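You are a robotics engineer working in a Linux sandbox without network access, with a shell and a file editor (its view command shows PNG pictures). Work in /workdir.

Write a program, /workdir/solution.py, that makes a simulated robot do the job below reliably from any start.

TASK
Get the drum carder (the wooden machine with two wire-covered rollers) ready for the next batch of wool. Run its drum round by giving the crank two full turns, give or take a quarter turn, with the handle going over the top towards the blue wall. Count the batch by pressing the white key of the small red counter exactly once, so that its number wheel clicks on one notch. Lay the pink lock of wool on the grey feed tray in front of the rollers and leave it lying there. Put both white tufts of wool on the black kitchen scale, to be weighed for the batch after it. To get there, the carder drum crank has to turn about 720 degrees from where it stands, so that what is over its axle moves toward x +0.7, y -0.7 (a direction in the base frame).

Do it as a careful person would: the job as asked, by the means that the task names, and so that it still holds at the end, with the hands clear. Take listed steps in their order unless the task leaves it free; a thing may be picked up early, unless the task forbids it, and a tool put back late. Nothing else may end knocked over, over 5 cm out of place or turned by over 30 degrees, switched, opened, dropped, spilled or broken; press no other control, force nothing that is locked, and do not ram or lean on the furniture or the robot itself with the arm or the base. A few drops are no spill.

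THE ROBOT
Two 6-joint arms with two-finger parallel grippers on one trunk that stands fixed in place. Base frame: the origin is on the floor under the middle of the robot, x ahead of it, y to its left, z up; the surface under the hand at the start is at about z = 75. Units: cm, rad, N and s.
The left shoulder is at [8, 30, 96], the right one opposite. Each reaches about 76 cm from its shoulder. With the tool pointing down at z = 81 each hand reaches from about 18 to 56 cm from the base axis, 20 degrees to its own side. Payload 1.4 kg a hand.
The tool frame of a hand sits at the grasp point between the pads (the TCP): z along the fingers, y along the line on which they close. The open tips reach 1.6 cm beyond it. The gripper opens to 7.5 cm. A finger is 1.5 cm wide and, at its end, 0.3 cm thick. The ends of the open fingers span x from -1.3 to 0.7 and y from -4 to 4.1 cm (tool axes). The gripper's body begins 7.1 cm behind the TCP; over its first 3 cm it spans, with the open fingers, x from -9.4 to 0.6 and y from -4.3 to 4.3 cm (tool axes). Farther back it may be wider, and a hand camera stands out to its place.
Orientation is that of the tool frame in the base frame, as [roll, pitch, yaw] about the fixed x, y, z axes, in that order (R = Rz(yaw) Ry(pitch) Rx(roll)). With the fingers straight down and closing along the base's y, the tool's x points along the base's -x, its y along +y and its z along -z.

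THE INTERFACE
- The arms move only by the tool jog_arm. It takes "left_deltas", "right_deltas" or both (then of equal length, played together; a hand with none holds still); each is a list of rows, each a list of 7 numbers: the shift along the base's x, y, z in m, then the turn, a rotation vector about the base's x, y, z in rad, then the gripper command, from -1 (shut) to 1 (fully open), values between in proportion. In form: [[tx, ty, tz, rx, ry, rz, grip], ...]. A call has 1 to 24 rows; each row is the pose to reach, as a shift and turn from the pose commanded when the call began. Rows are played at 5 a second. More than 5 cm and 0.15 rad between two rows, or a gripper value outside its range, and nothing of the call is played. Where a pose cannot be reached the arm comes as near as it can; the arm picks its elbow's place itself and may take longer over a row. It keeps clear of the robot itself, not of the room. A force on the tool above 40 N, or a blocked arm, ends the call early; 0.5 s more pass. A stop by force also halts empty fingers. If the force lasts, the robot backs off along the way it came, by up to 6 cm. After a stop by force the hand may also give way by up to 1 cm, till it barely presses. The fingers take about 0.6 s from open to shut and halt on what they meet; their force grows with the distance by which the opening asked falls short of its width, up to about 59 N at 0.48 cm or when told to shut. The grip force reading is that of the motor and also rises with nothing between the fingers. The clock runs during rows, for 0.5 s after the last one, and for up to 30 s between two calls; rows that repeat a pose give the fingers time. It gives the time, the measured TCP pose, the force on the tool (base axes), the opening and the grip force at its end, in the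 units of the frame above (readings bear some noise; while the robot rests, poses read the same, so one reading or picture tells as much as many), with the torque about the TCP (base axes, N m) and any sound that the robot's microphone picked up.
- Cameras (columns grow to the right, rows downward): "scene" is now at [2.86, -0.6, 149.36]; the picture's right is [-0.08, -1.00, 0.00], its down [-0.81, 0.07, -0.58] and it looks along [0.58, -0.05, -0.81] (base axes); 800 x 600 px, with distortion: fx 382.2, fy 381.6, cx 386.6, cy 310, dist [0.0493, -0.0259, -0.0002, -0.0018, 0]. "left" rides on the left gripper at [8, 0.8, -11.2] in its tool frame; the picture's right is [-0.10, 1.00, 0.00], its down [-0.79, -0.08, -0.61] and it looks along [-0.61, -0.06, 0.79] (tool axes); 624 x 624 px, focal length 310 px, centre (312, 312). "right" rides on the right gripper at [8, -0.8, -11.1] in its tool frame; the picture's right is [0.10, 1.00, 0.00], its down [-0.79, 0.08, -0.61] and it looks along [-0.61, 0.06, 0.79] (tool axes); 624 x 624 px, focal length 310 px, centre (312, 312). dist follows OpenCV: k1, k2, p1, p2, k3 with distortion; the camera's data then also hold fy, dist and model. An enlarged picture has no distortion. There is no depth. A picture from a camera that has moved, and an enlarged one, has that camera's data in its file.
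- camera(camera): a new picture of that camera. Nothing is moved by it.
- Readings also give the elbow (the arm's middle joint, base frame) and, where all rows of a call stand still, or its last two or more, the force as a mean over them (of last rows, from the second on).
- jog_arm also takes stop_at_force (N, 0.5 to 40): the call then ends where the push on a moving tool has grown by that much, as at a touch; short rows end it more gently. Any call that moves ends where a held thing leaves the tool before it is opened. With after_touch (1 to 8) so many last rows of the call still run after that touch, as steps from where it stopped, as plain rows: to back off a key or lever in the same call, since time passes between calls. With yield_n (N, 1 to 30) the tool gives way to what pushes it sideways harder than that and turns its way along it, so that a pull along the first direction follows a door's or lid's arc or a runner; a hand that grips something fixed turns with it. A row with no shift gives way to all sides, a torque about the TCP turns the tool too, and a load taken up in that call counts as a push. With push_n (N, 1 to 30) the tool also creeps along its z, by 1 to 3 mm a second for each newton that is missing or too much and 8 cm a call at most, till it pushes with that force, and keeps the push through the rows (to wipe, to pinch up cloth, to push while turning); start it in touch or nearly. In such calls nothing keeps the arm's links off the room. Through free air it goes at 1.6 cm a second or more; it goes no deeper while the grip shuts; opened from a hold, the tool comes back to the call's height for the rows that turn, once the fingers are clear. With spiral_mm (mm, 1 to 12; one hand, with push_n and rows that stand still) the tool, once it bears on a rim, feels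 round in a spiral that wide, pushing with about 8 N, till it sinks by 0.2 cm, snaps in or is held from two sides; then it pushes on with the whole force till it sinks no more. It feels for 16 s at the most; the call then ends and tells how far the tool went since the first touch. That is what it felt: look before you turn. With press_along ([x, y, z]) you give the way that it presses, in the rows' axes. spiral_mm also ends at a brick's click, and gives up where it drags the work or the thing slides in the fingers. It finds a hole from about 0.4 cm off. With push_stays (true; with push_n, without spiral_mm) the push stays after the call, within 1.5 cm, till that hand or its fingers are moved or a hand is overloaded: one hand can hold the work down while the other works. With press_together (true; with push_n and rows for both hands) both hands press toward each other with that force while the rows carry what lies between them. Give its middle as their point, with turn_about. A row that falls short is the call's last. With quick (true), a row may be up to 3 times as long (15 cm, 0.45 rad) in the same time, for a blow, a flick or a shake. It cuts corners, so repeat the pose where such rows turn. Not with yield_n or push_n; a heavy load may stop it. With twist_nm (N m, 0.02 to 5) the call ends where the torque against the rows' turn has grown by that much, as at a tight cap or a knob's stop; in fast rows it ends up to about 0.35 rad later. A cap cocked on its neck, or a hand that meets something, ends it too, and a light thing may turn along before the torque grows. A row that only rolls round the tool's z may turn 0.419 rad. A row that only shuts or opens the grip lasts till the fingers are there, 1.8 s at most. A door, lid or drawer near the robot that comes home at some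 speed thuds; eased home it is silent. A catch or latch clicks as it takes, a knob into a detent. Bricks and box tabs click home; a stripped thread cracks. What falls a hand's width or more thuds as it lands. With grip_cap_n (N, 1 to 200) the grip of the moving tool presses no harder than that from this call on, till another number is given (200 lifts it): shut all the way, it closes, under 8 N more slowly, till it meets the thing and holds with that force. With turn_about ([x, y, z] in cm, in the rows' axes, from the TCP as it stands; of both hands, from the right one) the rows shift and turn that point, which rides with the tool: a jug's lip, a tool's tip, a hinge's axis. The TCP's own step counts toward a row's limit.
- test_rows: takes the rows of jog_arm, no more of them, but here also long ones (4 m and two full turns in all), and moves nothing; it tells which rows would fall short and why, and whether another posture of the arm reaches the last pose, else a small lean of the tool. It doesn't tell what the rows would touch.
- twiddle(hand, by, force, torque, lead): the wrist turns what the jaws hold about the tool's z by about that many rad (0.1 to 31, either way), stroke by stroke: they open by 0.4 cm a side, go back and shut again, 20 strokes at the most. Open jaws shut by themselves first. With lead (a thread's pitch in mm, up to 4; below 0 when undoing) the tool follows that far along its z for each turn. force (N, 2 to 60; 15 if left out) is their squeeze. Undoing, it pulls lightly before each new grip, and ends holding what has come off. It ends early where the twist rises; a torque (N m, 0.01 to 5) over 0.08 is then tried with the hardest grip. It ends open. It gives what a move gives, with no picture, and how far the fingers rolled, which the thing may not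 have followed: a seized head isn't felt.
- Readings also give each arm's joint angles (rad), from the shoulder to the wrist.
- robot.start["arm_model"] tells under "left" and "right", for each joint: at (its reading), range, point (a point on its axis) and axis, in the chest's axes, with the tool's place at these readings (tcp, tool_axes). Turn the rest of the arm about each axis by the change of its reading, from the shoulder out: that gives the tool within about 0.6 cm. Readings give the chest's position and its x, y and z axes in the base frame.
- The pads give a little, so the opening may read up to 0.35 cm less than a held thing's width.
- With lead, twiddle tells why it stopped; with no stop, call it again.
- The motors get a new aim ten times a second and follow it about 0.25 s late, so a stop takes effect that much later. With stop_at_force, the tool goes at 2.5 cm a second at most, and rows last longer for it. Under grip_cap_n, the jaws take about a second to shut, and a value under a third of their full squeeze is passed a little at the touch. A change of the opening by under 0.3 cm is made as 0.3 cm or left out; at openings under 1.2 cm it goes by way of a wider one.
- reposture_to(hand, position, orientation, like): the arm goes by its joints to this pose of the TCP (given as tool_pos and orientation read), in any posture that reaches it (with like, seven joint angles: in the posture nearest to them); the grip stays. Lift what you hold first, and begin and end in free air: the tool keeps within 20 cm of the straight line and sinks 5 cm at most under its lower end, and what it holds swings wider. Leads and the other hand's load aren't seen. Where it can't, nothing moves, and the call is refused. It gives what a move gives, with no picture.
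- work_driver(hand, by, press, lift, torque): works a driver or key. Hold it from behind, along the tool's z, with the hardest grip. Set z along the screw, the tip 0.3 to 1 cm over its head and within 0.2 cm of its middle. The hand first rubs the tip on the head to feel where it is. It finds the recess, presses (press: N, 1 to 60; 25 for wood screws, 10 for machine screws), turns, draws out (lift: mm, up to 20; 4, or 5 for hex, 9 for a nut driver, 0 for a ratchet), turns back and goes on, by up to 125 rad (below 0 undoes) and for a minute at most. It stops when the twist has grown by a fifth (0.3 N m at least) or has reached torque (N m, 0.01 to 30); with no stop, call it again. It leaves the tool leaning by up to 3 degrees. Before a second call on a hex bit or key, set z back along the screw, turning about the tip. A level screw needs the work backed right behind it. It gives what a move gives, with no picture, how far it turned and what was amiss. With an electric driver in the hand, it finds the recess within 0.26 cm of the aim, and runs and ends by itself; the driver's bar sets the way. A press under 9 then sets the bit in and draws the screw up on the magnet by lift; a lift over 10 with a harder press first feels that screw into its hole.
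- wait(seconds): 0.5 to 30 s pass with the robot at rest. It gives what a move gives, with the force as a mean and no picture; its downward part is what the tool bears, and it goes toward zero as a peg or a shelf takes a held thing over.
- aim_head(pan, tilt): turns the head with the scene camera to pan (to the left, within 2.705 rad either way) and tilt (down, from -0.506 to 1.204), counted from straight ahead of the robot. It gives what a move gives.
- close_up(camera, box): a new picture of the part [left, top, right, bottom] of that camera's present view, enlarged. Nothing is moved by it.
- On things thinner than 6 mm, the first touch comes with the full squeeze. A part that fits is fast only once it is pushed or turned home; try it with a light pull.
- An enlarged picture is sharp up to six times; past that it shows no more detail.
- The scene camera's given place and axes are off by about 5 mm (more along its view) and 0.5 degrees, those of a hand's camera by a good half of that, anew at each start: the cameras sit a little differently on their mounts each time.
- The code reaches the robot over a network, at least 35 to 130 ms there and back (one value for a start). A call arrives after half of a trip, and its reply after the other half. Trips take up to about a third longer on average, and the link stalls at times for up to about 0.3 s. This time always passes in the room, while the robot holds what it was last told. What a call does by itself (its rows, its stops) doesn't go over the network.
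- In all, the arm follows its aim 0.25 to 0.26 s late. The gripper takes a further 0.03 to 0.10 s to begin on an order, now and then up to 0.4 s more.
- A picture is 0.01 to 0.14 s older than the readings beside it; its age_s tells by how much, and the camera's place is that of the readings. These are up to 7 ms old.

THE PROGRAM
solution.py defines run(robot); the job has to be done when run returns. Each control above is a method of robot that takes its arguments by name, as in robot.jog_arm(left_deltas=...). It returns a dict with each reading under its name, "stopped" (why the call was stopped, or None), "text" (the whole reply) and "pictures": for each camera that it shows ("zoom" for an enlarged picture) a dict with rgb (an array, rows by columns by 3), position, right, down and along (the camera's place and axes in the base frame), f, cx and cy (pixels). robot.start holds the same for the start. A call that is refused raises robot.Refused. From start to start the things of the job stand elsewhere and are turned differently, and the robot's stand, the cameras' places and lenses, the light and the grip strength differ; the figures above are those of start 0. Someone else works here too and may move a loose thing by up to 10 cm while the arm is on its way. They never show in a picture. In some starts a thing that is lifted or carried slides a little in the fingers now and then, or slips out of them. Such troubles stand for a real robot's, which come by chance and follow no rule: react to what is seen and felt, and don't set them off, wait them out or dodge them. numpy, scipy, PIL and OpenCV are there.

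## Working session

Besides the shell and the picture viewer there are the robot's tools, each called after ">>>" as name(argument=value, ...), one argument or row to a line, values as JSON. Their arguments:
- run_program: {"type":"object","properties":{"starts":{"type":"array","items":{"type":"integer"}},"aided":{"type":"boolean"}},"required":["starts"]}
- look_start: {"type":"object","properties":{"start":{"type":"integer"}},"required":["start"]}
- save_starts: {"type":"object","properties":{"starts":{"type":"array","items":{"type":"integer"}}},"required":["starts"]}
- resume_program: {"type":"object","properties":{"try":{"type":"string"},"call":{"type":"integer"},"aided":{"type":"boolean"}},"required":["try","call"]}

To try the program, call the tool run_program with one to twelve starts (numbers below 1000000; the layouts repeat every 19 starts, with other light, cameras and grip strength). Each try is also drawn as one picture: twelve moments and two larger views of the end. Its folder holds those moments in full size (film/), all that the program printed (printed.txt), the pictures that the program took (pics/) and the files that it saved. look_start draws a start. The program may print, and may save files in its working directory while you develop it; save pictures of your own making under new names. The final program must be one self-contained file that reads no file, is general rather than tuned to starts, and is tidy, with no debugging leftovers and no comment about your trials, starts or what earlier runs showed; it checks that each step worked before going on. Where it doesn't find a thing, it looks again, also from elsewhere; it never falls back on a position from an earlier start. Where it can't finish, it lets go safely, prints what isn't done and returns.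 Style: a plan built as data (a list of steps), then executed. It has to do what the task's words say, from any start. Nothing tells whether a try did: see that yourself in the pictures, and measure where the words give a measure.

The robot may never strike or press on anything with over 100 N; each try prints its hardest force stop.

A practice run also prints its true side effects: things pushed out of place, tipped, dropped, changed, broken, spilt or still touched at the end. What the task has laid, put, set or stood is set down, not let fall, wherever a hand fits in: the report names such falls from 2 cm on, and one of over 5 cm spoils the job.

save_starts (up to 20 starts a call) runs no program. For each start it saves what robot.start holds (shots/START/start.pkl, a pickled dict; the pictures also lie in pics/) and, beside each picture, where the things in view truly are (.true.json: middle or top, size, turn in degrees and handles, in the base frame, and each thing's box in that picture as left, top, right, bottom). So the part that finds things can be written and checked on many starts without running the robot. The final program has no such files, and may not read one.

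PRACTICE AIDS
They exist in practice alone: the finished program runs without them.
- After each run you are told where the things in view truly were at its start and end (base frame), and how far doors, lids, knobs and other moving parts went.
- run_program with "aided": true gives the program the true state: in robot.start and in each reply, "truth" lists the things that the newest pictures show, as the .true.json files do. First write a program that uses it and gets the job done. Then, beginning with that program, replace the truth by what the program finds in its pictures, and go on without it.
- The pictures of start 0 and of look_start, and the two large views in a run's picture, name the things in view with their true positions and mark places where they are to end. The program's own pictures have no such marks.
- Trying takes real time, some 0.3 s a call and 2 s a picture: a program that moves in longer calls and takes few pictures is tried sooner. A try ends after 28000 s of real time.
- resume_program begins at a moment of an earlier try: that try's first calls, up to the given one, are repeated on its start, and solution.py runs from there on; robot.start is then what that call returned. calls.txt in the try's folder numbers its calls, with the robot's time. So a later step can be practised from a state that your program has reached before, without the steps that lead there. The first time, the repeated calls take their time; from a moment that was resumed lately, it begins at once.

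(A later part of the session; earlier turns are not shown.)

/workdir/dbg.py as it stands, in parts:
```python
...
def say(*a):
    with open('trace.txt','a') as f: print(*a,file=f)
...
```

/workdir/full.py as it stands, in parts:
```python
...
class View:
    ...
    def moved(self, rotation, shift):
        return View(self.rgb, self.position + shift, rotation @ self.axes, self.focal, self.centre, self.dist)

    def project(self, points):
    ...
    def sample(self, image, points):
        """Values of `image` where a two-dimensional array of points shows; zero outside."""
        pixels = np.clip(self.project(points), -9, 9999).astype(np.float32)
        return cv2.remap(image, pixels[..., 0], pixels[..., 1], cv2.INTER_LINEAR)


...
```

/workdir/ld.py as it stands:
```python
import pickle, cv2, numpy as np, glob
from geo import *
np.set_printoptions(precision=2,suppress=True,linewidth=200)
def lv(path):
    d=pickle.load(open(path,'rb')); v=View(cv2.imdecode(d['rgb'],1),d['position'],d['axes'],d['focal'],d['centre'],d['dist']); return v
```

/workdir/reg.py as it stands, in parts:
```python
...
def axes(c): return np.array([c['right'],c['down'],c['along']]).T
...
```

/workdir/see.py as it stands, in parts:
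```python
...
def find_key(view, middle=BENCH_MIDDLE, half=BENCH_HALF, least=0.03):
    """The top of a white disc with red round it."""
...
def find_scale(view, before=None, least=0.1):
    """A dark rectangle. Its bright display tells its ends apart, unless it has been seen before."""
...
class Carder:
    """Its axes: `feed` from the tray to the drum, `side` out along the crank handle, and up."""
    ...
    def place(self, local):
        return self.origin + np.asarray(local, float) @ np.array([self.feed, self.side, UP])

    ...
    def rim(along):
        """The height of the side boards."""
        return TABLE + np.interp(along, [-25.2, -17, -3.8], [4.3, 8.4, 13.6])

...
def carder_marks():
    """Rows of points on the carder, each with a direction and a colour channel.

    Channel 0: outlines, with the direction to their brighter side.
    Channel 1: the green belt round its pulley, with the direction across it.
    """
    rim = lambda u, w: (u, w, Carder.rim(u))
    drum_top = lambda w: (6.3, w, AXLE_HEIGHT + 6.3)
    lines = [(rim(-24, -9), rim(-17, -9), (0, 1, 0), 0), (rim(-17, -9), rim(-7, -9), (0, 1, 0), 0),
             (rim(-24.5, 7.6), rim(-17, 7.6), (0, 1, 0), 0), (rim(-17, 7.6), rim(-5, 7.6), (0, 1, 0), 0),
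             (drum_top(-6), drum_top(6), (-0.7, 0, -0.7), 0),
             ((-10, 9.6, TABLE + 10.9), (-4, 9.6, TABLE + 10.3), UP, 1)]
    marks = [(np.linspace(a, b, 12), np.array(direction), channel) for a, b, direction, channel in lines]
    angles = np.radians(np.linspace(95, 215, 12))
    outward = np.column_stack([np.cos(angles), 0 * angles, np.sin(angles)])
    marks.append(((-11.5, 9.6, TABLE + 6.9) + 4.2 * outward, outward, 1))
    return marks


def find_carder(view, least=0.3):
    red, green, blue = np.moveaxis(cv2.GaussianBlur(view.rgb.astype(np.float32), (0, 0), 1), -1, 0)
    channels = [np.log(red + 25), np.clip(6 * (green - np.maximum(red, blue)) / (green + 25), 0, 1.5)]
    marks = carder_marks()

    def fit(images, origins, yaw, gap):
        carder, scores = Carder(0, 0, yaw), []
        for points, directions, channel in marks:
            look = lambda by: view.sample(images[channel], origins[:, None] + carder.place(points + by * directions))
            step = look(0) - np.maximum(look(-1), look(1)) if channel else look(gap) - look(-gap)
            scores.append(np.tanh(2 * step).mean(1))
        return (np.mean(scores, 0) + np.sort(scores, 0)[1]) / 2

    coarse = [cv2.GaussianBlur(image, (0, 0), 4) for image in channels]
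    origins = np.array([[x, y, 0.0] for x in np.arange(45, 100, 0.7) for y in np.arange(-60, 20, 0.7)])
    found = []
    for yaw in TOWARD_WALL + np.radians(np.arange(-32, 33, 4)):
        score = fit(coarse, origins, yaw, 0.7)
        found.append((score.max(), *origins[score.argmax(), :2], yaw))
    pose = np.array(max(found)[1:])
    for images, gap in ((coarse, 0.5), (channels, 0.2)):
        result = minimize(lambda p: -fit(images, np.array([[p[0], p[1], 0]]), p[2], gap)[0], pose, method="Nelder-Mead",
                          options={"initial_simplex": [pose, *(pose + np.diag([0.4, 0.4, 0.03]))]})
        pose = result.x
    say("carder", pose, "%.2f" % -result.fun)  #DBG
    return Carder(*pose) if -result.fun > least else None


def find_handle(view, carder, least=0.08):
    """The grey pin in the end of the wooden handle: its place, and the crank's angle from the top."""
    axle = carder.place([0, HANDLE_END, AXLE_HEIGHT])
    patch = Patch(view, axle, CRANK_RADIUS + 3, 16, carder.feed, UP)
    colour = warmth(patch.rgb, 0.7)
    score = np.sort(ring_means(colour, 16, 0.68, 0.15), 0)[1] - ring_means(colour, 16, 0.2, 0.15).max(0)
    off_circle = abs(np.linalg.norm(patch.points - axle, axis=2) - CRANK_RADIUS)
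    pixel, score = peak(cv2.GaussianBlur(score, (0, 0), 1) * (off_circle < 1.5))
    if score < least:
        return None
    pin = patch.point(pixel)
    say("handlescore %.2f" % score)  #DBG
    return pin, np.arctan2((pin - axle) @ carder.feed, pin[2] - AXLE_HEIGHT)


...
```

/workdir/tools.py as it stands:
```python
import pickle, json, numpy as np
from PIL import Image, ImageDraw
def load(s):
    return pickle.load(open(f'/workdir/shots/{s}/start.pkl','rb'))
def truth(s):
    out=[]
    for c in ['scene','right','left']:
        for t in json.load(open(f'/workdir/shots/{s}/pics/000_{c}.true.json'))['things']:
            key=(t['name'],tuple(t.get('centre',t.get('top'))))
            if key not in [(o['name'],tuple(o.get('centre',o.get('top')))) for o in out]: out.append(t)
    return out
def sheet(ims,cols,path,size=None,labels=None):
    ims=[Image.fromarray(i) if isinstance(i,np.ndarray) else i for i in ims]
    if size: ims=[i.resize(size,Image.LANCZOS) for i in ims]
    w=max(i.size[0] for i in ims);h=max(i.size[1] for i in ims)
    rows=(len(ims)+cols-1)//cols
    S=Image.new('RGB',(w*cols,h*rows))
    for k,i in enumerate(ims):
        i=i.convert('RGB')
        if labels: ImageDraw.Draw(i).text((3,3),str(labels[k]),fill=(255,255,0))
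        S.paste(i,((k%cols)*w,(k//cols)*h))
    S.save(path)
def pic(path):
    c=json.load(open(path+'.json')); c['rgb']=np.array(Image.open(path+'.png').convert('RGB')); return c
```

>>> run_program(
  starts=[24,26,40,41],
)

```text
start 24: the program ran to its end; ended at 341 s after 235 calls; force stops 0; side effects: none; picture: runs/029_start24/film.png
truly, at the start (base frame, cm): carder drum crank middle [79.5, -20.2, 85.8], turned to 0.0 degrees (shut 0.0, open 360.0); counter key middle [29.8, -15.4, 80.7], slid to -0.0 (shut 0.0, open 0.5); lock of wool middle [35.1, 10.7, 76.0], turned -123.0 degrees; feed tray of the carder top [63.8, -4.4, 78.0], turned -135.0 degrees; lock of wool middle [40.3, 6.4, 76.0], turned -135.0 degrees; kitchen scale pan top [45.1, -33.8, 76.8], turned -135.0 degrees; wisp of wool middle [39.0, -9.7, 76.1], turned 84.0 degrees; kitchen scale tare button middle [33.9, -30.3, 76.9], slid to -0.0 (shut 0.0, open 0.2); number wheel middle [31.1, -13.6, 77.7], turned to -0.0 degrees (shut 0.0, open 360.0); row counter middle [31.1, -14.1, 77.5], turned -135.0 degrees; index card middle [23.7, -42.1, 75.0], turned -135.0 degrees; kitchen scale middle [43.8, -32.5, 75.9], turned -135.0 degrees; sanding block middle [48.8, 17.7, 76.5], turned -45.0 degrees; ink pad middle [34.6, -51.6, 75.8], turned -135.0 degrees; cone of yarn middle [21.6, -56.2, 80.9], turned -135.0 degrees; sponge middle [29.0, -2.1, 76.6]
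truly, at the end (base frame, cm): carder drum crank middle [79.5, -20.2, 85.8], turned to 717.2 degrees (shut 0.0, open 360.0); counter key middle [29.8, -15.4, 80.7], slid to -0.0 (shut 0.0, open 0.5); lock of wool middle [63.8, -5.3, 79.0], turned -140.0 degrees; feed tray of the carder top [63.8, -4.4, 78.0], turned -135.0 degrees; lock of wool middle [42.6, -31.9, 77.8], turned -135.0 degrees; kitchen scale pan top [45.1, -33.8, 76.8], turned -135.0 degrees; wisp of wool middle [46.7, -36.4, 77.9], turned 52.0 degrees; cone of yarn middle [21.6, -56.2, 80.9], turned -135.0 degrees; index card middle [23.7, -42.1, 75.0], turned -135.0 degrees; ink pad middle [34.6, -51.6, 75.8], turned -135.0 degrees; rubber stamp middle [30.4, -64.3, 78.9], turned -135.0 degrees; kitchen scale tare button middle [33.9, -30.3, 76.9], slid to -0.0 (shut 0.0, open 0.2); measuring jug middle [45.3, -62.2, 82.2], turned -115.0 degrees; weaving comb middle [19.1, -67.2, 75.5], turned -135.0 degrees; kitchen scale middle [43.8, -32.5, 75.9], turned -135.0 degrees; sanding block middle [48.8, 17.7, 76.5], turned -45.0 degrees
truly, parts that move: carder drum crank turns from 0 (shut) to 360 (open) degrees: 0 at the start, 0 to 718 on the way, 717.2 at the end; counter key slides from 0 (shut) to 5 (open) mm: -0 at the start, -0 to 5 on the way, -0 at the end; kitchen scale tare button slides from 0 (shut) to 2 (open) mm: -0 at the start, -0 to -0 on the way, -0 at the end; number wheel turns from 0 (shut) to 360 (open) degrees: -0 at the start, -0 to 35.7 on the way, 35.7 at the end; winder crank turns from 0 (shut) to 360 (open) degrees: 0 at the start, 0 to 0 on the way, 0 at the end; mister trigger turns from 0 (shut) to 20 (open) degrees: -0 at the start, -0 to -0 on the way, -0 at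 the end; carder feed roller turns from 0 (shut) to 360 (open) degrees: 0 at the start, 0 to 143.6 on the way, 143.4 at the end; top notions cabinet drawer slides from 0 (shut) to 315 (open) mm: 0 at the start, 0 to 0 on the way, 0 at the end
All steps are done.

start 26: the program ran to its end; ended at 339 s after 225 calls; force stops 0; side effects: none; picture: runs/029_start26/film.png
truly, at the start (base frame, cm): carder drum crank middle [79.5, -27.3, 85.8], turned to 0.0 degrees (shut 0.0, open 360.0); counter key middle [29.8, -22.5, 80.7], slid to -0.0 (shut 0.0, open 0.5); lock of wool middle [37.5, 4.9, 76.0], turned -150.0 degrees; feed tray of the carder top [63.8, -11.5, 78.0], turned -135.0 degrees; lock of wool middle [40.3, -0.7, 76.0], turned -135.0 degrees; kitchen scale pan top [45.1, -40.9, 76.8], turned -135.0 degrees; wisp of wool middle [39.6, -14.7, 76.1], turned 116.0 degrees; kitchen scale tare button middle [33.9, -37.4, 76.9], slid to -0.0 (shut 0.0, open 0.2); number wheel middle [31.1, -20.6, 77.7], turned to -0.0 degrees (shut 0.0, open 360.0); row counter middle [31.1, -21.2, 77.5], turned -135.0 degrees; kitchen scale middle [43.8, -39.6, 75.9], turned -135.0 degrees; index card middle [23.7, -49.1, 75.0], turned -135.0 degrees; ink pad middle [34.6, -58.7, 75.8], turned -135.0 degrees; sponge middle [29.0, -9.2, 76.6]; sanding block middle [48.8, 10.6, 76.5], turned -45.0 degrees; cone of yarn middle [21.6, -63.3, 80.9], turned -135.0 degrees
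truly, at the end (base frame, cm): carder drum crank middle [79.5, -27.3, 85.8], turned to 713.7 degrees (shut 0.0, open 360.0); counter key middle [29.8, -22.5, 80.7], slid to -0.0 (shut 0.0, open 0.5); lock of wool middle [63.6, -11.6, 79.0], turned -139.0 degrees; feed tray of the carder top [63.8, -11.5, 78.0], turned -135.0 degrees; lock of wool middle [41.6, -38.4, 77.8], turned -134.0 degrees; kitchen scale pan top [45.1, -40.9, 76.8], turned -135.0 degrees; wisp of wool middle [46.2, -43.0, 77.9], turned 46.0 degrees; index card middle [23.7, -49.1, 75.0], turned -135.0 degrees; cone of yarn middle [21.6, -63.3, 80.9], turned -135.0 degrees; kitchen scale tare button middle [33.9, -37.4, 76.9], slid to -0.0 (shut 0.0, open 0.2); ink pad middle [34.6, -58.7, 75.8], turned -135.0 degrees; kitchen scale middle [43.8, -39.6, 75.9], turned -135.0 degrees; rubber stamp middle [30.4, -71.4, 78.9], turned -135.0 degrees; measuring jug middle [45.3, -69.3, 82.2], turned -115.0 degrees; row counter middle [31.1, -21.2, 77.5], turned -135.0 degrees; number wheel middle [31.1, -20.6, 77.7], turned to 35.7 degrees (shut 0.0, open 360.0)
truly, parts that move: carder drum crank turns from 0 (shut) to 360 (open) degrees: 0 at the start, -0.2 to 715.1 on the way, 713.7 at the end; counter key slides from 0 (shut) to 5 (open) mm: -0 at the start, -0 to 5 on the way, -0 at the end; kitchen scale tare button slides from 0 (shut) to 2 (open) mm: -0 at the start, -0 to -0 on the way, -0 at the end; number wheel turns from 0 (shut) to 360 (open) degrees: -0 at the start, -0 to 35.7 on the way, 35.7 at the end; mister trigger turns from 0 (shut) to 20 (open) degrees: -0 at the start, -0 to -0 on the way, -0 at the end; carder feed roller turns from 0 (shut) to 360 (open) degrees: 0 at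 the start, 0 to 143 on the way, 142.7 at the end; top notions cabinet drawer slides from 0 (shut) to 315 (open) mm: 0 at the start, 0 to 0 on the way, 0 at the end; second notions cabinet drawer slides from 0 (shut) to 315 (open) mm: 0 at the start, 0 to 0 on the way, 0 at the end
All steps are done.

start 40: the program ran to its end; ended at 511 s after 430 calls; force stops 0; side effects: none; picture: runs/029_start40/film.png
truly, at the start (base frame, cm): carder drum crank middle [79.5, -20.2, 85.8], turned to 0.0 degrees (shut 0.0, open 360.0); counter key middle [29.8, -15.4, 80.7], slid to -0.0 (shut 0.0, open 0.5); lock of wool middle [36.4, 10.3, 76.0], turned -135.0 degrees; feed tray of the carder top [63.8, -4.4, 78.0], turned -135.0 degrees; lock of wool middle [40.3, 6.4, 76.0], turned -135.0 degrees; kitchen scale pan top [45.1, -33.8, 76.8], turned -135.0 degrees; wisp of wool middle [37.5, -7.8, 76.1], turned 27.0 degrees; kitchen scale tare button middle [33.9, -30.3, 76.9], slid to -0.0 (shut 0.0, open 0.2); row counter middle [31.1, -14.1, 77.5], turned -135.0 degrees; number wheel middle [31.1, -13.6, 77.7], turned to -0.0 degrees (shut 0.0, open 360.0); kitchen scale middle [43.8, -32.5, 75.9], turned -135.0 degrees; index card middle [23.7, -42.1, 75.0], turned -135.0 degrees; sanding block middle [48.8, 17.7, 76.5], turned -45.0 degrees; ink pad middle [34.6, -51.6, 75.8], turned -135.0 degrees; cone of yarn middle [21.6, -56.2, 80.9], turned -135.0 degrees; sponge middle [29.0, -2.1, 76.6]
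truly, at the end (base frame, cm): carder drum crank middle [79.5, -20.2, 85.8], turned to 720.0 degrees (shut 0.0, open 360.0); counter key middle [29.8, -15.4, 80.7], slid to -0.0 (shut 0.0, open 0.5); lock of wool middle [62.1, -4.7, 79.0], turned -145.0 degrees; feed tray of the carder top [63.8, -4.4, 78.0], turned -135.0 degrees; lock of wool middle [41.4, -31.3, 77.8], turned -135.0 degrees; kitchen scale pan top [45.1, -33.8, 76.8], turned -135.0 degrees; wisp of wool middle [46.4, -36.3, 77.9], turned 45.0 degrees; cone of yarn middle [21.6, -56.2, 80.9], turned -135.0 degrees; index card middle [23.7, -42.1, 75.0], turned -135.0 degrees; ink pad middle [34.6, -51.6, 75.8], turned -135.0 degrees; rubber stamp middle [30.4, -64.3, 78.9], turned -135.0 degrees; weaving comb middle [19.1, -67.2, 75.5], turned -135.0 degrees; kitchen scale tare button middle [33.9, -30.3, 76.9], slid to -0.0 (shut 0.0, open 0.2); measuring jug middle [45.3, -62.2, 82.2], turned -115.0 degrees; sanding block middle [48.8, 17.7, 76.5], turned -45.0 degrees; winder spindle middle [7.4, -75.3, 83.8], turned to 0.0 degrees (shut 0.0, open 360.0)
truly, parts that move: carder drum crank turns from 0 (shut) to 360 (open) degrees: 0 at the start, -0.2 to 720.2 on the way, 720 at the end; counter key slides from 0 (shut) to 5 (open) mm: -0 at the start, -0 to 5 on the way, -0 at the end; kitchen scale tare button slides from 0 (shut) to 2 (open) mm: -0 at the start, -0 to -0 on the way, -0 at the end; number wheel turns from 0 (shut) to 360 (open) degrees: -0 at the start, -0 to 35.8 on the way, 35.8 at the end; winder spindle turns from 0 (shut) to 360 (open) degrees: 0 at the start, 0 to 0 on the way, 0 at the end; mister trigger turns from 0 (shut) to 20 (open) degrees: -0 at the start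, -0 to -0 on the way, -0 at the end; carder feed roller turns from 0 (shut) to 360 (open) degrees: 0 at the start, 0 to 144 on the way, 144 at the end; top notions cabinet drawer slides from 0 (shut) to 315 (open) mm: 0 at the start, 0 to 0 on the way, 0 at the end
turn the crank two full turns: stopped in row 3 (right hand): the arm was blocked (hand on something outside); the commanded pose is now the measured one
All steps are done.

start 41: the program ran to its end; ended at 488 s after 430 calls; force stops 0; side effects: none; picture: runs/029_start41/film.png
truly, at the start (base frame, cm): carder drum crank middle [79.5, -20.2, 85.8], turned to 0.0 degrees (shut 0.0, open 360.0); counter key middle [29.8, -15.4, 80.7], slid to -0.0 (shut 0.0, open 0.5); lock of wool middle [36.6, 11.0, 76.0], turned 35.0 degrees; feed tray of the carder top [63.8, -4.4, 78.0], turned -135.0 degrees; lock of wool middle [43.3, 7.8, 76.0], turned -137.0 degrees; kitchen scale pan top [45.1, -33.8, 76.8], turned -135.0 degrees; wisp of wool middle [39.3, -9.1, 76.1], turned 42.0 degrees; kitchen scale tare button middle [33.9, -30.3, 76.9], slid to -0.0 (shut 0.0, open 0.2); number wheel middle [31.1, -13.6, 77.7], turned to -0.0 degrees (shut 0.0, open 360.0); row counter middle [31.1, -14.1, 77.5], turned -135.0 degrees; kitchen scale middle [43.8, -32.5, 75.9], turned -135.0 degrees; index card middle [23.7, -42.1, 75.0], turned -135.0 degrees; sanding block middle [48.8, 17.7, 76.5], turned -45.0 degrees; sponge middle [29.0, -2.1, 76.6]; ink pad middle [34.6, -51.6, 75.8], turned -135.0 degrees; cone of yarn middle [21.6, -56.2, 80.9], turned -135.0 degrees
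truly, at the end (base frame, cm): carder drum crank middle [79.5, -20.2, 85.8], turned to 717.8 degrees (shut 0.0, open 360.0); counter key middle [29.8, -15.4, 80.7], slid to -0.0 (shut 0.0, open 0.5); lock of wool middle [64.3, -5.1, 79.0], turned 37.0 degrees; feed tray of the carder top [63.8, -4.4, 78.0], turned -135.0 degrees; lock of wool middle [42.3, -31.7, 77.8], turned -136.0 degrees; kitchen scale pan top [45.1, -33.8, 76.8], turned -135.0 degrees; wisp of wool middle [46.7, -36.0, 77.9], turned 43.0 degrees; cone of yarn middle [21.6, -56.2, 80.9], turned -135.0 degrees; index card middle [23.7, -42.1, 75.0], turned -135.0 degrees; ink pad middle [34.6, -51.6, 75.8], turned -135.0 degrees; rubber stamp middle [30.4, -64.3, 78.9], turned -135.0 degrees; kitchen scale tare button middle [33.9, -30.3, 76.9], slid to -0.0 (shut 0.0, open 0.2); measuring jug middle [45.3, -62.2, 82.2], turned -115.0 degrees; weaving comb middle [19.1, -67.2, 75.5], turned -135.0 degrees; kitchen scale middle [43.8, -32.5, 75.9], turned -135.0 degrees; sanding block middle [48.8, 17.7, 76.5], turned -45.0 degrees
truly, parts that move: carder drum crank turns from 0 (shut) to 360 (open) degrees: 0 at the start, 0 to 718.8 on the way, 717.8 at the end; counter key slides from 0 (shut) to 5 (open) mm: -0 at the start, -0 to 5 on the way, -0 at the end; kitchen scale tare button slides from 0 (shut) to 2 (open) mm: -0 at the start, -0 to -0 on the way, -0 at the end; number wheel turns from 0 (shut) to 360 (open) degrees: -0 at the start, -0 to 35.7 on the way, 35.7 at the end; mister trigger turns from 0 (shut) to 20 (open) degrees: -0 at the start, -0 to -0 on the way, -0 at the end; carder feed roller turns from 0 (shut) to 360 (open) degrees: 0 at the start, 0 to 143.8 on the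 way, 143.6 at the end; top notions cabinet drawer slides from 0 (shut) to 315 (open) mm: 0 at the start, 0 to 0 on the way, 0 at the end; second notions cabinet drawer slides from 0 (shut) to 315 (open) mm: 0 at the start, 0 to 0 on the way, 0 at the end
All steps are done.
```

```bash
cd /workdir; grep -v -E '^[-0-9]*>|^fly|^creep|^calib|^press|^keyscore' runs/029_start41/trace.txt | cut -c1-200 | head -70; echo; grep -h '^fly' runs/029_*/trace.txt | python -c "
import sys,re,numpy as np
a=np.array([[float(x) for x in re.findall(r'-?\d+\.?\d*',l)] for l in sys.stdin]);n=np.linalg.norm(a[:,:3],axis=1)
print(len(a),np.percentile(n,[50,90,99,100]),a[:,2].min(),a[:,3].max())"; grep -h -E 'REACH|STOP|NOREG|TROUBLE' runs/029_*/trace.txt | cut -c1-200
```

```text
carder [ 80.5 -20.9  -0.8] 0.40
handlescore 0.41
handle 2.0 [ 0.  -0.   0.4]
handlescore 0.41
handle 3.0 [ 0.  -0.   0.4]
handlescore 0.40
handle 0.0 [ 0.  -0.   0.4]
near [43.6  7.3 76. ] 0.70: [-0.2 -0.2] 0 h0.85 s0.85 p0.03
near [40.3 -8.9 76. ] 0.69: [-0.4 -0.4] 0 h0.78 s0.78 p0.06
near [36.8 10.8 76. ] 0.40: [-0.4 -0.4] -6 h0.54 s0.54 p0.33
tufts [43.4  7.2 76. ] 48 p0.03 s0.85 [39.9 -9.3 76. ] 42 p0.06 s0.78 [36.4 10.4 76. ] 29 p0.33 s0.54
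pose the wool [36.1 10.2 77.1] [ 0.4  0.2 -0.9] crowd 0.0
near [36.4 10.4 76. ] 0.54: [1.1 0.6] 6 h0.41 s0.41 p0.31
pose the wool [37.2 10.8 77.1] [ 0.4  0.3 -0.9] crowd 0.0
near [37.5 11.  76. ] 0.41: [0.8 0.6] 0 h0.24 s0.24 p0.31
shut 2.01 [-0.1 -0.1 -0.2] 
pose the place for the wool [64.3 -6.1 80.4] [ 0.6  0.4 -0.7] crowd 0.0
down 2.01 [8.9, 2.1, 0.1] 
REACH row 1 (row 1: the arm can't take that pose from this posture; short by 0.0 cm and 0.07 rad)
near [40.3 -8.9 76. ] 0.67: [-0.4 -0.4] 0 h0.78 s0.78 p0.06
near [43.6  7.3 76. ] 0.66: [0.1 0.1] 0 h0.79 s0.79 p0.03
near [64.8 -5.3 79. ] 0.29: [ 0.1 -0.2] 0 h0.20 s0.19 p0.30
near [48.1  3.8 76. ] 0.11: [-0.4 -0.7] -18 h0.06 s0.01 p0.06
near [ 37.4 -27.   77.8] 0.09: [ 0.1 -0.2] 5 h0.06 s0.01 p0.01
near [ 35.1 -11.4  76. ] 0.03: [-0.4 -0.4] 0 h0.08 s0.02 p0.29
near [46.8 21.3 76. ] 0.03: [0.1 0.1] 6 h0.04 s0.02 p0.01
near [ 65.6 -11.3  79. ] 0.02:
near [ 74.6 -14.7  76. ] 0.01:
near [43.6  0.6 76. ] 0.01:
tufts [39.9 -9.3 76. ] 42 p0.06 s0.78 [43.7  7.4 76. ] 48 p0.03 s0.79
not seen the pink lock
near [43.6  7.3 76. ] 0.72: [0.1 0.1] 0 h0.80 s0.80 p0.03
near [39.8 -9.4 76. ] 0.71: [0.1 0.1] 0 h0.78 s0.78 p0.05
near [65.3 -5.3 79. ] 0.22: [-0.2 -0.2] -6 h0.20 s0.16 p0.30
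near [ 37.4 -27.   77.8] 0.08: [ 0.1 -0.2] 5 h0.05 s0.01 p0.01
near [47.1 21.3 76. ] 0.04: [-0.2  0.3] -6 h0.05 s0.00 p0.00
near [48.3  3.8 76. ] 0.04: [-0.2 -0.2] -5 h0.02 s0.02 p0.05
near [ 34.6 -11.4  76. ] 0.04: [-0.2 -0.4] 5 h0.07 s0.02 p0.35
tufts [43.7  7.4 76. ] 48 p0.03 s0.80 [39.9 -9.3 76. ] 36 p0.05 s0.78
not seen the pink lock
near [43.3  7.3 76. ] 0.59: [0.3 0.3] 0 h0.79 s0.79 p0.03
near [39.6 -9.4 76. ] 0.58: [0.1 0.1] -6 h0.77 s0.77 p0.06
near [64.8 -5.3 79. ] 0.24: [-0.2 -0.2] 0 h0.20 s0.17 p0.30
near [47.8  3.8 76. ] 0.09: [-0.2 -0.4] -18 h0.11 s0.02 p0.05
near [48.8 17.6 76. ] 0.04: [1.3 2.6] 18 h0.08 s0.04 p0.02
near [ 36.4 -28.2  77.8] 0.04:
near [46.6 21.3 76. ] 0.03: [0.1 0.3] -6 h0.03 s0.01 p0.01
near [ 34.6 -11.4  76. ] 0.02: [-0.2  0.1] 0 h0.07 s0.02 p0.23
near [ 33.8 -16.2  76. ] 0.01: [2.8 2.1] 24 h0.02 s0.01 p0.37
tufts [43.7  7.7 76. ] 48 p0.03 s0.79 [39.7 -9.3 76. ] 36 p0.06 s0.77
not seen the pink lock
near [43.3  7.3 76. ] 0.53: [0.3 0.3] 0 h0.71 s0.71 p0.03
near [65.1 -5.1 79. ] 0.27: [-0.2 -0.4] 0 h0.30 s0.30 p0.31
near [47.8  3.8 76. ] 0.15: [ 0.1 -0.2] 0 h0.22 s0.05 p0.04
near [43.6  0.6 76. ] 0.06: [-0.2  0.1] 5 h0.06 s0.01 p0.14 [1.1 3.6] -54 h0.04 s0.03 p0.03
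near [44.6  4.1 76. ] 0.03: [-1.7  2.6] 78 h0.42 s0.42 p0.04 [ 2.8 -0.9] -71 h0.12 s0.07 p0.06 [-1.2 -3.7] 54 h0.09 s0.03 p0.14
tufts [43.7  7.7 76. ] 48 p0.03 s0.71 [64.9 -5.5 79. ] 36 p0.31 s0.30
near [43.6  7.3 76. ] 0.66: [0.1 0.1] 0 h0.80 s0.80 p0.03
near [40.3 -8.9 76. ] 0.66: [-0.4 -0.4] 0 h0.79 s0.79 p0.06
near [65.1 -5.3 79. ] 0.31: [-0.2 -0.2] 0 h0.22 s0.17 p0.30
near [ 37.4 -27.2  77.8] 0.08: [-0.9 -0.9] -18 h0.06 s0.02 p0.02
near [47.8  3.6 76. ] 0.06: [ 0.1 -0.2] -18 h0.07 s0.01 p0.05
near [ 35.1 -11.4  76. ] 0.05: [-0.2 -0.2] 0 h0.09 s0.06 p0.25
near [ 74.3 -13.2  76. ] 0.05:
near [ 65.6 -11.3  79. ] 0.03:
near [46.8 21.3 76. ] 0.03: [0.1 0.1] 0 h0.04 s0.01 p0.01
near [43.6  0.6 76. ] 0.01:
tufts [43.7  7.4 76. ] 48 p0.03 s0.80 [39.9 -9.3 76. ] 42 p0.06 s0.79
pose the wool [39.9 -9.4 77. ] [ 0.1  0.1 -1. ] crowd 0.0
near [39.9 -9.3 76. ] 0.79: [0.1 0.3] -6 h0.75 s0.75 p0.05

128 [0.4472136  0.77954793 1.00498756 1.02469508] -1.0 0.08
STOP stopped in row 3 (right hand): the arm was blocked (hand on something outside); the comman [ 73.6 -36.5  86.8] [0.2, -0.4, -0.8]
TROUBLE turn the crank two full turns stopped in row 3 (right hand): the arm was blocked (hand on something outside); the commanded pose is now the measured one 
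REACH row 1 (row 1: the arm can't take that pose from this posture; short by 0.0 cm and 0.07 rad)
```

```bash
cd /workdir && cat > f8.py <<'EOF'
import sys,re,glob,numpy as np
for d in sorted(glob.glob('runs/%s_*'%sys.argv[1])):
    rows={76.:[],77.8:[],79.:[]}
    for l in open(d+'/trace.txt'):
        m=re.match(r'near \[(.*?)\] ([\d.]+):(.*)',l)
        if not m: continue
        p=[float(x) for x in m[1].split()]
        c=[(float(s),float(pk)) for o,s,pk in re.findall(r'\[(.*?)\] -?\d+ h[\d.]+ s([\d.]+) p(-?[\d.]+)',m[3]) if np.linalg.norm([float(x) for x in o.split()])<2.2]
        if c: rows[min(rows,key=lambda z:abs(z-p[2]))].append(max(c)[0])
    out=[]
    for z,r in rows.items():
        r=np.array(r); lo=r[r<0.1]; hi=r[r>=0.1]
        out.append('z%g false<=%s true %s'%(z,lo.max() if len(lo) else '-',sorted(hi)[:3] and ' '.join('%.2f'%x for x in sorted(hi)[:3])))
    t=open(d+'/trace.txt').read()
    print(d[5:],re.findall(r'carder \[.*\] ([\d.]+)',t),' | '.join(out),'notseen',t.count('not seen'),'trouble',t.count('TROUBLE'))
EOF
python f8.py 029; python - <<'EOF'
import sys; sys.path.insert(0,'/workdir')
import see
see.say=print
from see import *
from ld import lv
from tools import sheet
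ims=[]
for r in ('029_start41','029_start40'):
    v=lv(f'runs/{r}/v01_survey.pkl'); c=find_carder(v); im=v.rgb.copy()
    for pts,d,ch in carder_marks():
        for p in v.project(c.place(pts)): cv2.circle(im,tuple(int(x) for x in p),2,(255,0,0),-1)
    q=v.project(c.place([-8,3,83])).astype(int); ims.append(im[max(q[1]-280,0):q[1]+280,max(q[0]-300,0):q[0]+300])
sheet(ims,2,'o.png')
EOF
```

```text
029_start24 ['0.76'] z76 false<=0.0 true 0.23 0.23 0.30 | z77.8 false<=- true 0.45 0.45 0.59 | z79 false<=- true 0.30 0.30 0.30 notseen 0 trouble 0
029_start26 ['0.82'] z76 false<=- true 0.21 0.39 0.59 | z77.8 false<=- true 0.43 0.43 0.54 | z79 false<=- true 0.27 0.27 0.28 notseen 0 trouble 0
029_start40 ['0.88'] z76 false<=0.02 true 0.25 0.48 0.54 | z77.8 false<=0.09 true 0.10 0.49 0.49 | z79 false<=- true 0.13 0.14 0.15 notseen 8 trouble 1
029_start41 ['0.40'] z76 false<=0.06 true 0.24 0.41 0.47 | z77.8 false<=0.09 true 0.10 0.11 0.11 | z79 false<=- true 0.16 0.17 0.17 notseen 6 trouble 0
carder [ 80.53 -20.91  -0.79] 0.40
carder [ 79.25 -19.93  -0.79] 0.88
```

View /workdir/o.png

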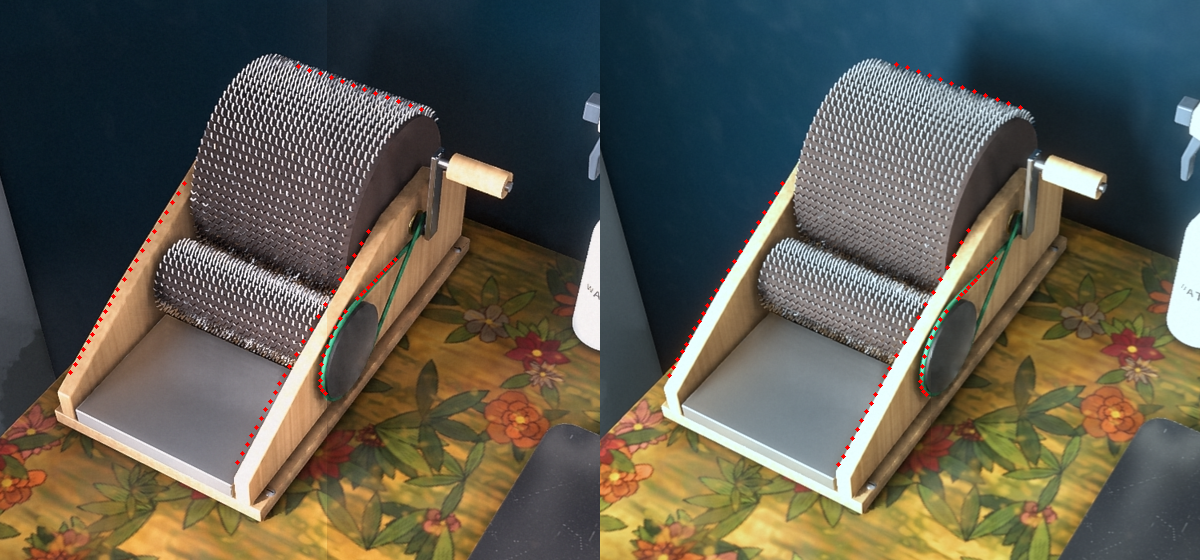

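```bash
cd /workdir && grep -h '^carder' runs/0{21,23}_*/trace.txt | tr '\n' ';'; python - <<'EOF'
import sys; sys.path.insert(0,'/workdir')
import see
see.say=print
from see import *
from ld import lv
from tools import sheet
ims=[]
for r,pose in (('029_start41',None),('023_start22',None)):
    v=lv(f'runs/{r}/v01_survey.pkl'); c=find_carder(v); print(v.focal,v.position); im=cv2.resize(v.rgb,None,fx=2,fy=2,interpolation=cv2.INTER_CUBIC)
    for pts,d,ch in carder_marks():
        for p in v.project(c.place(pts)): cv2.circle(im,tuple(int(x*2) for x in p),2,(255,0,0),-1)
    q=(2*v.project(c.place([-13,2,83]))).astype(int); ims.append(im[max(q[1]-400,0):q[1]+380,max(q[0]-380,0):q[0]+380])
sheet(ims,2,'o.png')
EOF
```

```text
carder [ 80.1 -19.5  -0.8] 0.76;carder [ 78.  -19.6  -0.8] 0.86;carder [ 79.5 -20.7  -0.8] 0.77;carder [ 79.6 -19.8  -0.8] 0.79;carder [ 79.4 -27.9  -0.8] 0.82;carder [ 80.4 -20.1  -0.8] 0.84;carder [ 80.6 -20.3  -0.8] 0.82;carder [ 75.9 -30.8  -0.8] 0.82;carder [ 80.53 -20.91  -0.79] 0.40
[1167.1 1167.1] [  2.94  -1.91 149.73]
carder [ 77.98 -19.58  -0.8 ] 0.86
[1160.8 1160.8] [  2.94  -1.94 149.73]
```

View /workdir/o.png

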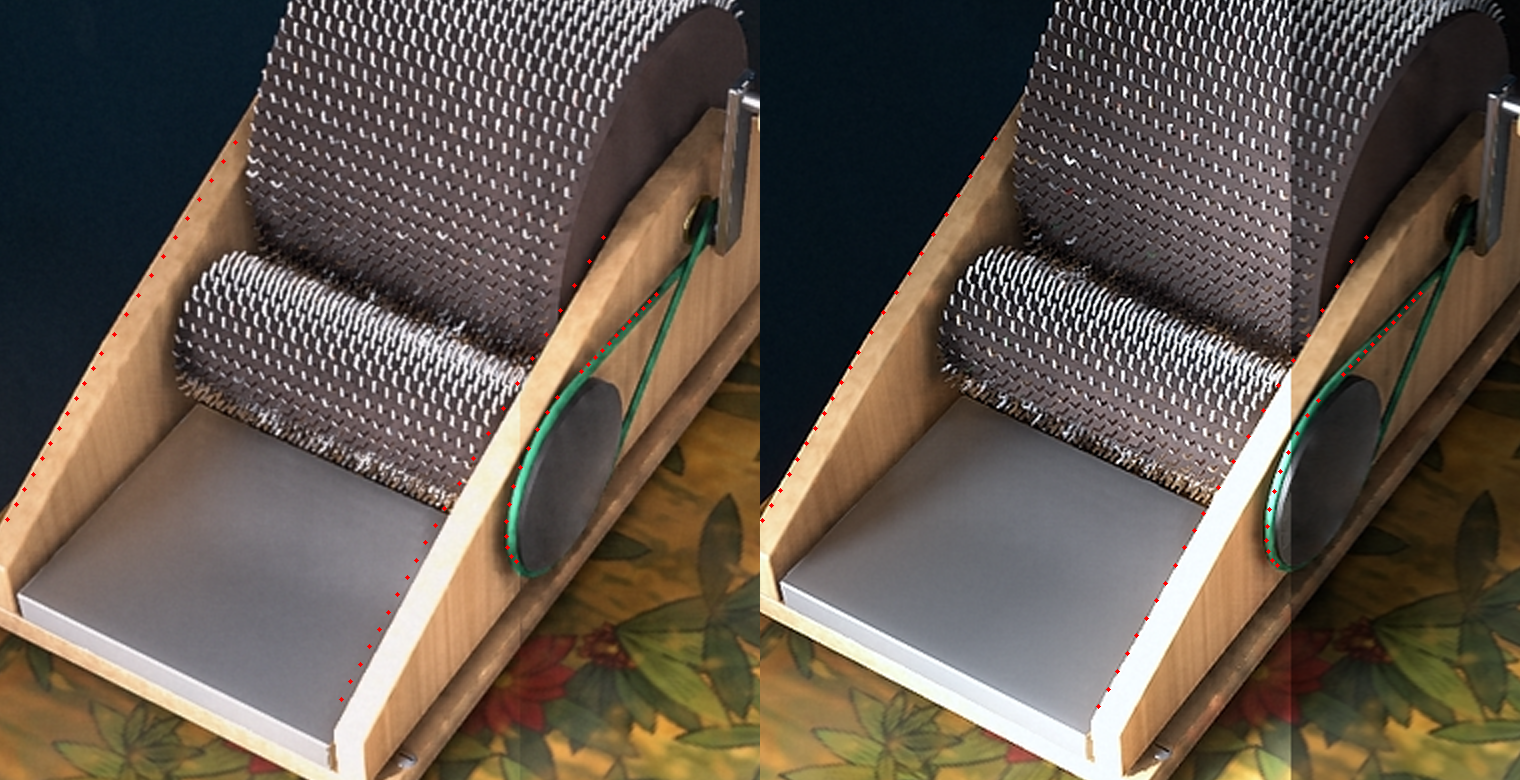

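```bash
cd /workdir && cat > f9.py <<'EOF'
import see,sys,glob,re
see.say=lambda *a:None
from see import *
from ld import lv
from multiprocessing import Pool
cv2.setNumThreads(1)
def fitz(view,c):
    red, green, blue = np.moveaxis(cv2.GaussianBlur(view.rgb.astype(np.float32), (0, 0), 1), -1, 0)
    channels = [np.log(red + 25), np.clip(6 * (green - np.maximum(red, blue)) / (green + 25), 0, 1.5)]
    marks = carder_marks()
    def fit(images, origins, yaw, gap):
        carder, scores = Carder(0, 0, yaw), []
        for points, directions, channel in marks:
            look = lambda by: view.sample(images[channel], origins[:, None] + carder.place(points + by * directions))
            step = look(0) - np.maximum(look(-1), look(1)) if channel else look(gap) - look(-gap)
            scores.append(np.tanh(2 * step).mean(1))
        return (np.mean(scores, 0) + np.sort(scores, 0)[1]) / 2
    res=[]
    for dz in np.arange(-3,3.1,0.5):
        ray=c.place([-13,0,83])-view.position; s=dz*ray/ray[2]
        p0=np.array([c.origin[0]+s[0],c.origin[1]+s[1],c.yaw])
        r=minimize(lambda p:-fit(channels,np.array([[p[0],p[1],dz]]),p[2],0.15)[0],p0,method='Nelder-Mead',options={"initial_simplex": [p0, *(p0 + np.diag([0.3, 0.3, 0.02]))]})
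        res.append(-r.fun)
    res=np.array(res); w=np.maximum(res-res.max()+0.08,0)
    return (np.arange(-3,3.1,0.5)*w).sum()/w.sum(),res.max()
def job(d):
    v=lv(d+'/v01_survey.pkl'); c=find_carder(v); k=find_key(v); s=find_scale(v)
    dz,sc=fitz(v,c)
    true=np.hypot(79.5-29.8,20.2-15.4)
    t=open(d+'/trace.txt').read()
    return d[5:],'dz %.1f score %.2f'%(dz,sc),'carder-key scale %.3f'%(np.linalg.norm((c.origin-k)[:2])/true),'scale-key %.3f'%(np.linalg.norm((s.pan-k)[:2])/np.hypot(15.3,18.4)),re.findall(r'handle \S+ (\[.*\])',t)[:2]
with Pool(2) as p:
    for r in p.map(job,sorted(glob.glob('runs/02[39]_*'))+['runs/021_start%d'%i for i in (4,7,12,21)]): print(*r)
EOF
python f9.py
```

```text
023_start20 dz 1.0 score 0.82 carder-key scale 1.005 scale-key 1.018 ['[ 0.  -0.   0.3]', '[ 0.  -0.   0.3]']
023_start22 dz 0.3 score 0.85 carder-key scale 0.986 scale-key 0.986 ['[ 0.  -0.  -0.2]', '[ 0.  -0.  -0.3]']
023_start24 dz 1.0 score 0.82 carder-key scale 1.002 scale-key 1.009 ['[ 0.  -0.   0.1]', '[ 0.  -0.   0.1]']
023_start25 dz 0.4 score 0.78 carder-key scale 0.991 scale-key 0.989 ['[ 0.  -0.  -0.1]', '[ 0.  -0.  -0.2]']
023_start26 dz -0.2 score 0.78 carder-key scale 0.990 scale-key 1.003 ['[ 0.  -0.   0.1]', '[ 0.  -0.   0.1]']
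023_start27 dz 1.1 score 0.94 carder-key scale 1.008 scale-key 1.010 ['[ 0.  -0.   0.2]', '[ 0.  -0.   0.2]']
023_start28 dz 0.9 score 0.84 carder-key scale 1.002 scale-key 1.009 ['[ 0.  -0.   0.2]', '[ 0.  -0.   0.2]']
023_start31 dz -0.4 score 0.81 carder-key scale 0.991 scale-key 0.991 ['[-0.   0.  -0.1]', '[-0.   0.  -0.1]']
029_start24 dz 1.0 score 0.80 carder-key scale 1.002 scale-key 1.009 ['[ 0.  -0.   0.1]', '[ 0.  -0.   0.1]']
029_start26 dz -0.2 score 0.78 carder-key scale 0.990 scale-key 1.003 ['[ 0.  -0.   0.1]', '[ 0.  -0.   0.2]']
029_start40 dz -0.3 score 0.86 carder-key scale 0.983 scale-key 0.996 ['[-0.   0.  -0.1]', '[-0.   0.  -0.1]']
029_start41 dz 2.0 score 0.91 carder-key scale 1.014 scale-key 1.015 ['[ 0.  -0.   0.4]', '[ 0.  -0.   0.4]']
021_start4 dz -0.1 score 0.85 carder-key scale 0.985 scale-key 0.988 ['[-0.   0.  -0.1]', '[-0.   0.  -0.1]']
021_start7 dz 0.5 score 0.87 carder-key scale 0.994 scale-key 0.999 ['[ 0. -0.  0.]', '[-0.  0. -0.]']
021_start12 dz 0.5 score 0.77 carder-key scale 0.997 scale-key 1.005 ['[ 0. -0.  0.]', '[ 0. -0.  0.]']
021_start21 dz 0.0 score 0.79 carder-key scale 0.985 scale-key 0.996 ['[ 0.  -0.  -0.1]', '[-0.   0.  -0.2]']
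```

```bash
cd /workdir && for r in 029_start40 $(grep -l "hand on something" runs/02[13]_*/trace.txt | cut -d/ -f2); do echo $r; grep -B5 -A7 "^STOP.*hand on" runs/$r/trace.txt | grep -v -E '^(calib|handlescore|fly|TROUBLE)' | cut -c1-110; done
```

```text
029_start40
401>399  H d0.9 n0.3 w-0.4 f2.9 g1.98
creep [ 0.1 -0.1 -0.2] 85.0
417>416  H d0.7 n0.2 w0.1 f3.0 g1.98
434>421  C d0.9 n-0.3 w-0.2 f3.6 g2.63
439>428  C d0.7 n-0.3 w-0.2 f4.3 g2.63
STOP stopped in row 3 (right hand): the arm was blocked (hand on something outside); the comman [ 73.6 -36.5  
446>438  C d0.8 n-0.3 w0.2 f4.7 g2.59
handle 86.0 [-0.  0. -0.]
021_start21
384>381 [382] H d0.3 n0.1 w-0.7 f3.5 g2.00
creep [0.  0.  0.1] 89.0
399>399 [398] H d0.4 n0.3 w0.0 f3.5 g1.97
417>416 [416] H d0.8 n0.3 w-0.1 f3.5 g1.97
434>420 [422] C d1.0 n-0.3 w-0.4 f3.7 g2.60
STOP stopped in row 3 (right hand): the arm was blocked (hand on something outside); the comman [ 72.9 -35.5  
438>416 [425] C d1.5 n-0.3 w-0.5 f5.1 g2.58
handle 66.0 [-0.1  0.1 -0. ] 0.4
handle 66.0 [-0.1  0.1 -0. ] 0.41
creep [-0.1 -0.   0.1] 94.0
021_start4
219>214 [208] H d-0.1 n-0.5 w-0.1 f4.5 g2.00
232>227 [222] H d-0.5 n-0.4 w-0.1 f4.8 g2.00
245>239 [236] H d-0.8 n-0.4 w-0.0 f5.2 g2.00
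creep [-0.1  0.1 -0.1] 115.0
257>245 [243] C d-0.4 n0.3 w-0.2 f4.9 g2.53
STOP stopped in row 3 (right hand): the arm was blocked (hand on something outside); the comman [ 62.  -25.9  
263>239 [247] C d-1.2 n0.2 w-0.2 f6.4 g2.51
handle -114.0 [ 0.1 -0.1  0.1] 0.36
handle -114.0 [ 0.1 -0.1  0.1] 0.32
creep [ 0. -0.  0.] 128.0
--
622>615 [611] C d0.0 n0.3 w0.1 f4.5 g2.62
633>623 [618] C d0.1 n0.3 w0.1 f5.1 g2.62
641>641 [637] C d0.2 n0.3 w-0.2 f5.1 g2.62
659>670 [665] C d-0.4 n0.3 w-0.3 f4.5 g2.60
688>695 [686] C d-0.8 n0.3 w-0.5 f4.1 g2.62
STOP stopped in row 7 (right hand): the arm was blocked (hand on something outside); the comman [ 64.7 -28.1  
713>709 [701] H d-0.5 n-0.1 w-0.4 f2.0 g2.00
720>718 [709] H d-0.3 n-0.0 w-0.3 f2.2 g2.00
handle -13.0 [ 0.  -0.  -0.2] 0.37
key (array([0., 0., 0.]), 0.09)
creep [ 0.  -0.1 -0.2] 119.0
```

```bash
cd /workdir && python - <<'EOF'
s=open('see.py').read()
s=s.replace('''    lines = [(rim(-24, -9), rim(-17, -9), (0, 1, 0), 0), (rim(-17, -9), rim(-7, -9), (0, 1, 0), 0),
             (rim(-24.5, 7.6), rim(-17, 7.6), (0, 1, 0), 0), (rim(-17, 7.6), rim(-5, 7.6), (0, 1, 0), 0),
''','''    lines = [(rim(-24, -9.1), rim(-17, -9.1), (0, 1, 0), 0), (rim(-17, -9.1), rim(-7, -9.1), (0, 1, 0), 0),
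             (rim(-24.5, 7.65), rim(-17, 7.65), (0, 1, 0), 0), (rim(-17, 7.65), rim(-5, 7.65), (0, 1, 0), 0),
''')
s=s.replace('''def find_carder(view, least=0.3):
''','''def find_carder(view, least=0.3):
    """The carder and, from its size in the picture, how much farther along its view the camera truly stands."""
''')
a=s.index('    pose = np.array(max(found)[1:])');b=s.index('def find_handle')
s=s[:a]+'''    pose = np.array([*max(found)[1:], 0.0])
    for images, gap in ((coarse, 0.5), (channels, 0.3), (channels, 0.15)):
        result = minimize(lambda p: -fit(images, np.array([[p[0], p[1], 0]]) - p[3] * view.axes[:, 2], p[2], gap)[0],
                          pose, method="Nelder-Mead",
                          options={"initial_simplex": [pose, *(pose + np.diag([0.4, 0.4, 0.03, 1.0]))]})
        pose = result.x
    say("carder", pose, "%.2f" % -result.fun)  #DBG
    return (Carder(*pose[:3]), pose[3]) if -result.fun > least and abs(pose[3]) < 5 else None


'''+s[b:]
open('see.py','w').write(s)
EOF
cat > f9.py <<'EOF'
import see,sys,glob,re
L=[]
see.say=lambda *a:L.append(a)
from see import *
from ld import lv
from multiprocessing import Pool
cv2.setNumThreads(1)
def job(d):
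    v=lv(d+'/v01_survey.pkl'); c,e=find_carder(v); sc=L[-1][-1]; k0=find_key(v)
    v=v.moved(np.eye(3),e*v.axes[:,2]); k=find_key(v); s=find_scale(v)
    true=np.hypot(79.5-29.8,20.2-15.4)
    return d[5:],'e %.1f score %s'%(e,sc),c.origin[:2],'%.1f'%np.degrees(c.yaw),'carder-key %.3f'%(np.linalg.norm((c.origin-k)[:2])/true),'scale-key %.3f'%(np.linalg.norm((s.pan-k)[:2])/np.hypot(15.3,18.4))
with Pool(2) as p:
    for r in p.map(job,sorted(glob.glob('runs/023_*'))+['runs/029_start40','runs/029_start41']+['runs/021_start%d'%i for i in (4,7,12,21)]): print(*r)
EOF
python f9.py
```

```text
023_start20 e 0.8 score 0.82 [ 79.96 -19.6 ] -44.2 carder-key 0.997 scale-key 1.000
023_start22 e 0.1 score 0.86 [ 77.97 -19.59] -45.8 carder-key 0.986 scale-key 0.986
023_start24 e 0.8 score 0.83 [ 79.35 -20.68] -45.6 carder-key 0.994 scale-key 1.002
023_start25 e 0.1 score 0.80 [ 79.58 -19.8 ] -45.3 carder-key 0.990 scale-key 0.989
023_start26 e -0.8 score 0.79 [ 79.58 -27.96] -45.3 carder-key 0.998 scale-key 1.009
023_start27 e 1.2 score 0.94 [ 79.99 -20.03] -44.6 carder-key 0.993 scale-key 0.999
023_start28 e 0.5 score 0.85 [ 80.41 -20.42] -44.9 carder-key 0.997 scale-key 1.004
023_start31 e -0.7 score 0.83 [ 75.92 -30.98] -45.2 carder-key 0.997 scale-key 1.004
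029_start40 e -0.9 score 0.86 [ 79.55 -20.1 ] -45.2 carder-key 0.994 scale-key 0.994
029_start41 e 2.2 score 0.91 [ 80.07 -20.79] -45.0 carder-key 0.992 scale-key 0.997
021_start4 e -0.3 score 0.87 [ 77.72 -19.83] -45.6 carder-key 0.988 scale-key 0.991
021_start7 e 0.2 score 0.87 [ 79.05 -27.04] -45.0 carder-key 0.992 scale-key 0.995
021_start12 e 0.4 score 0.77 [ 74.39 -30.49] -45.3 carder-key 0.994 scale-key 1.002
021_start21 e -0.3 score 0.79 [ 78.29 -19.41] -44.9 carder-key 0.989 scale-key 0.999
```

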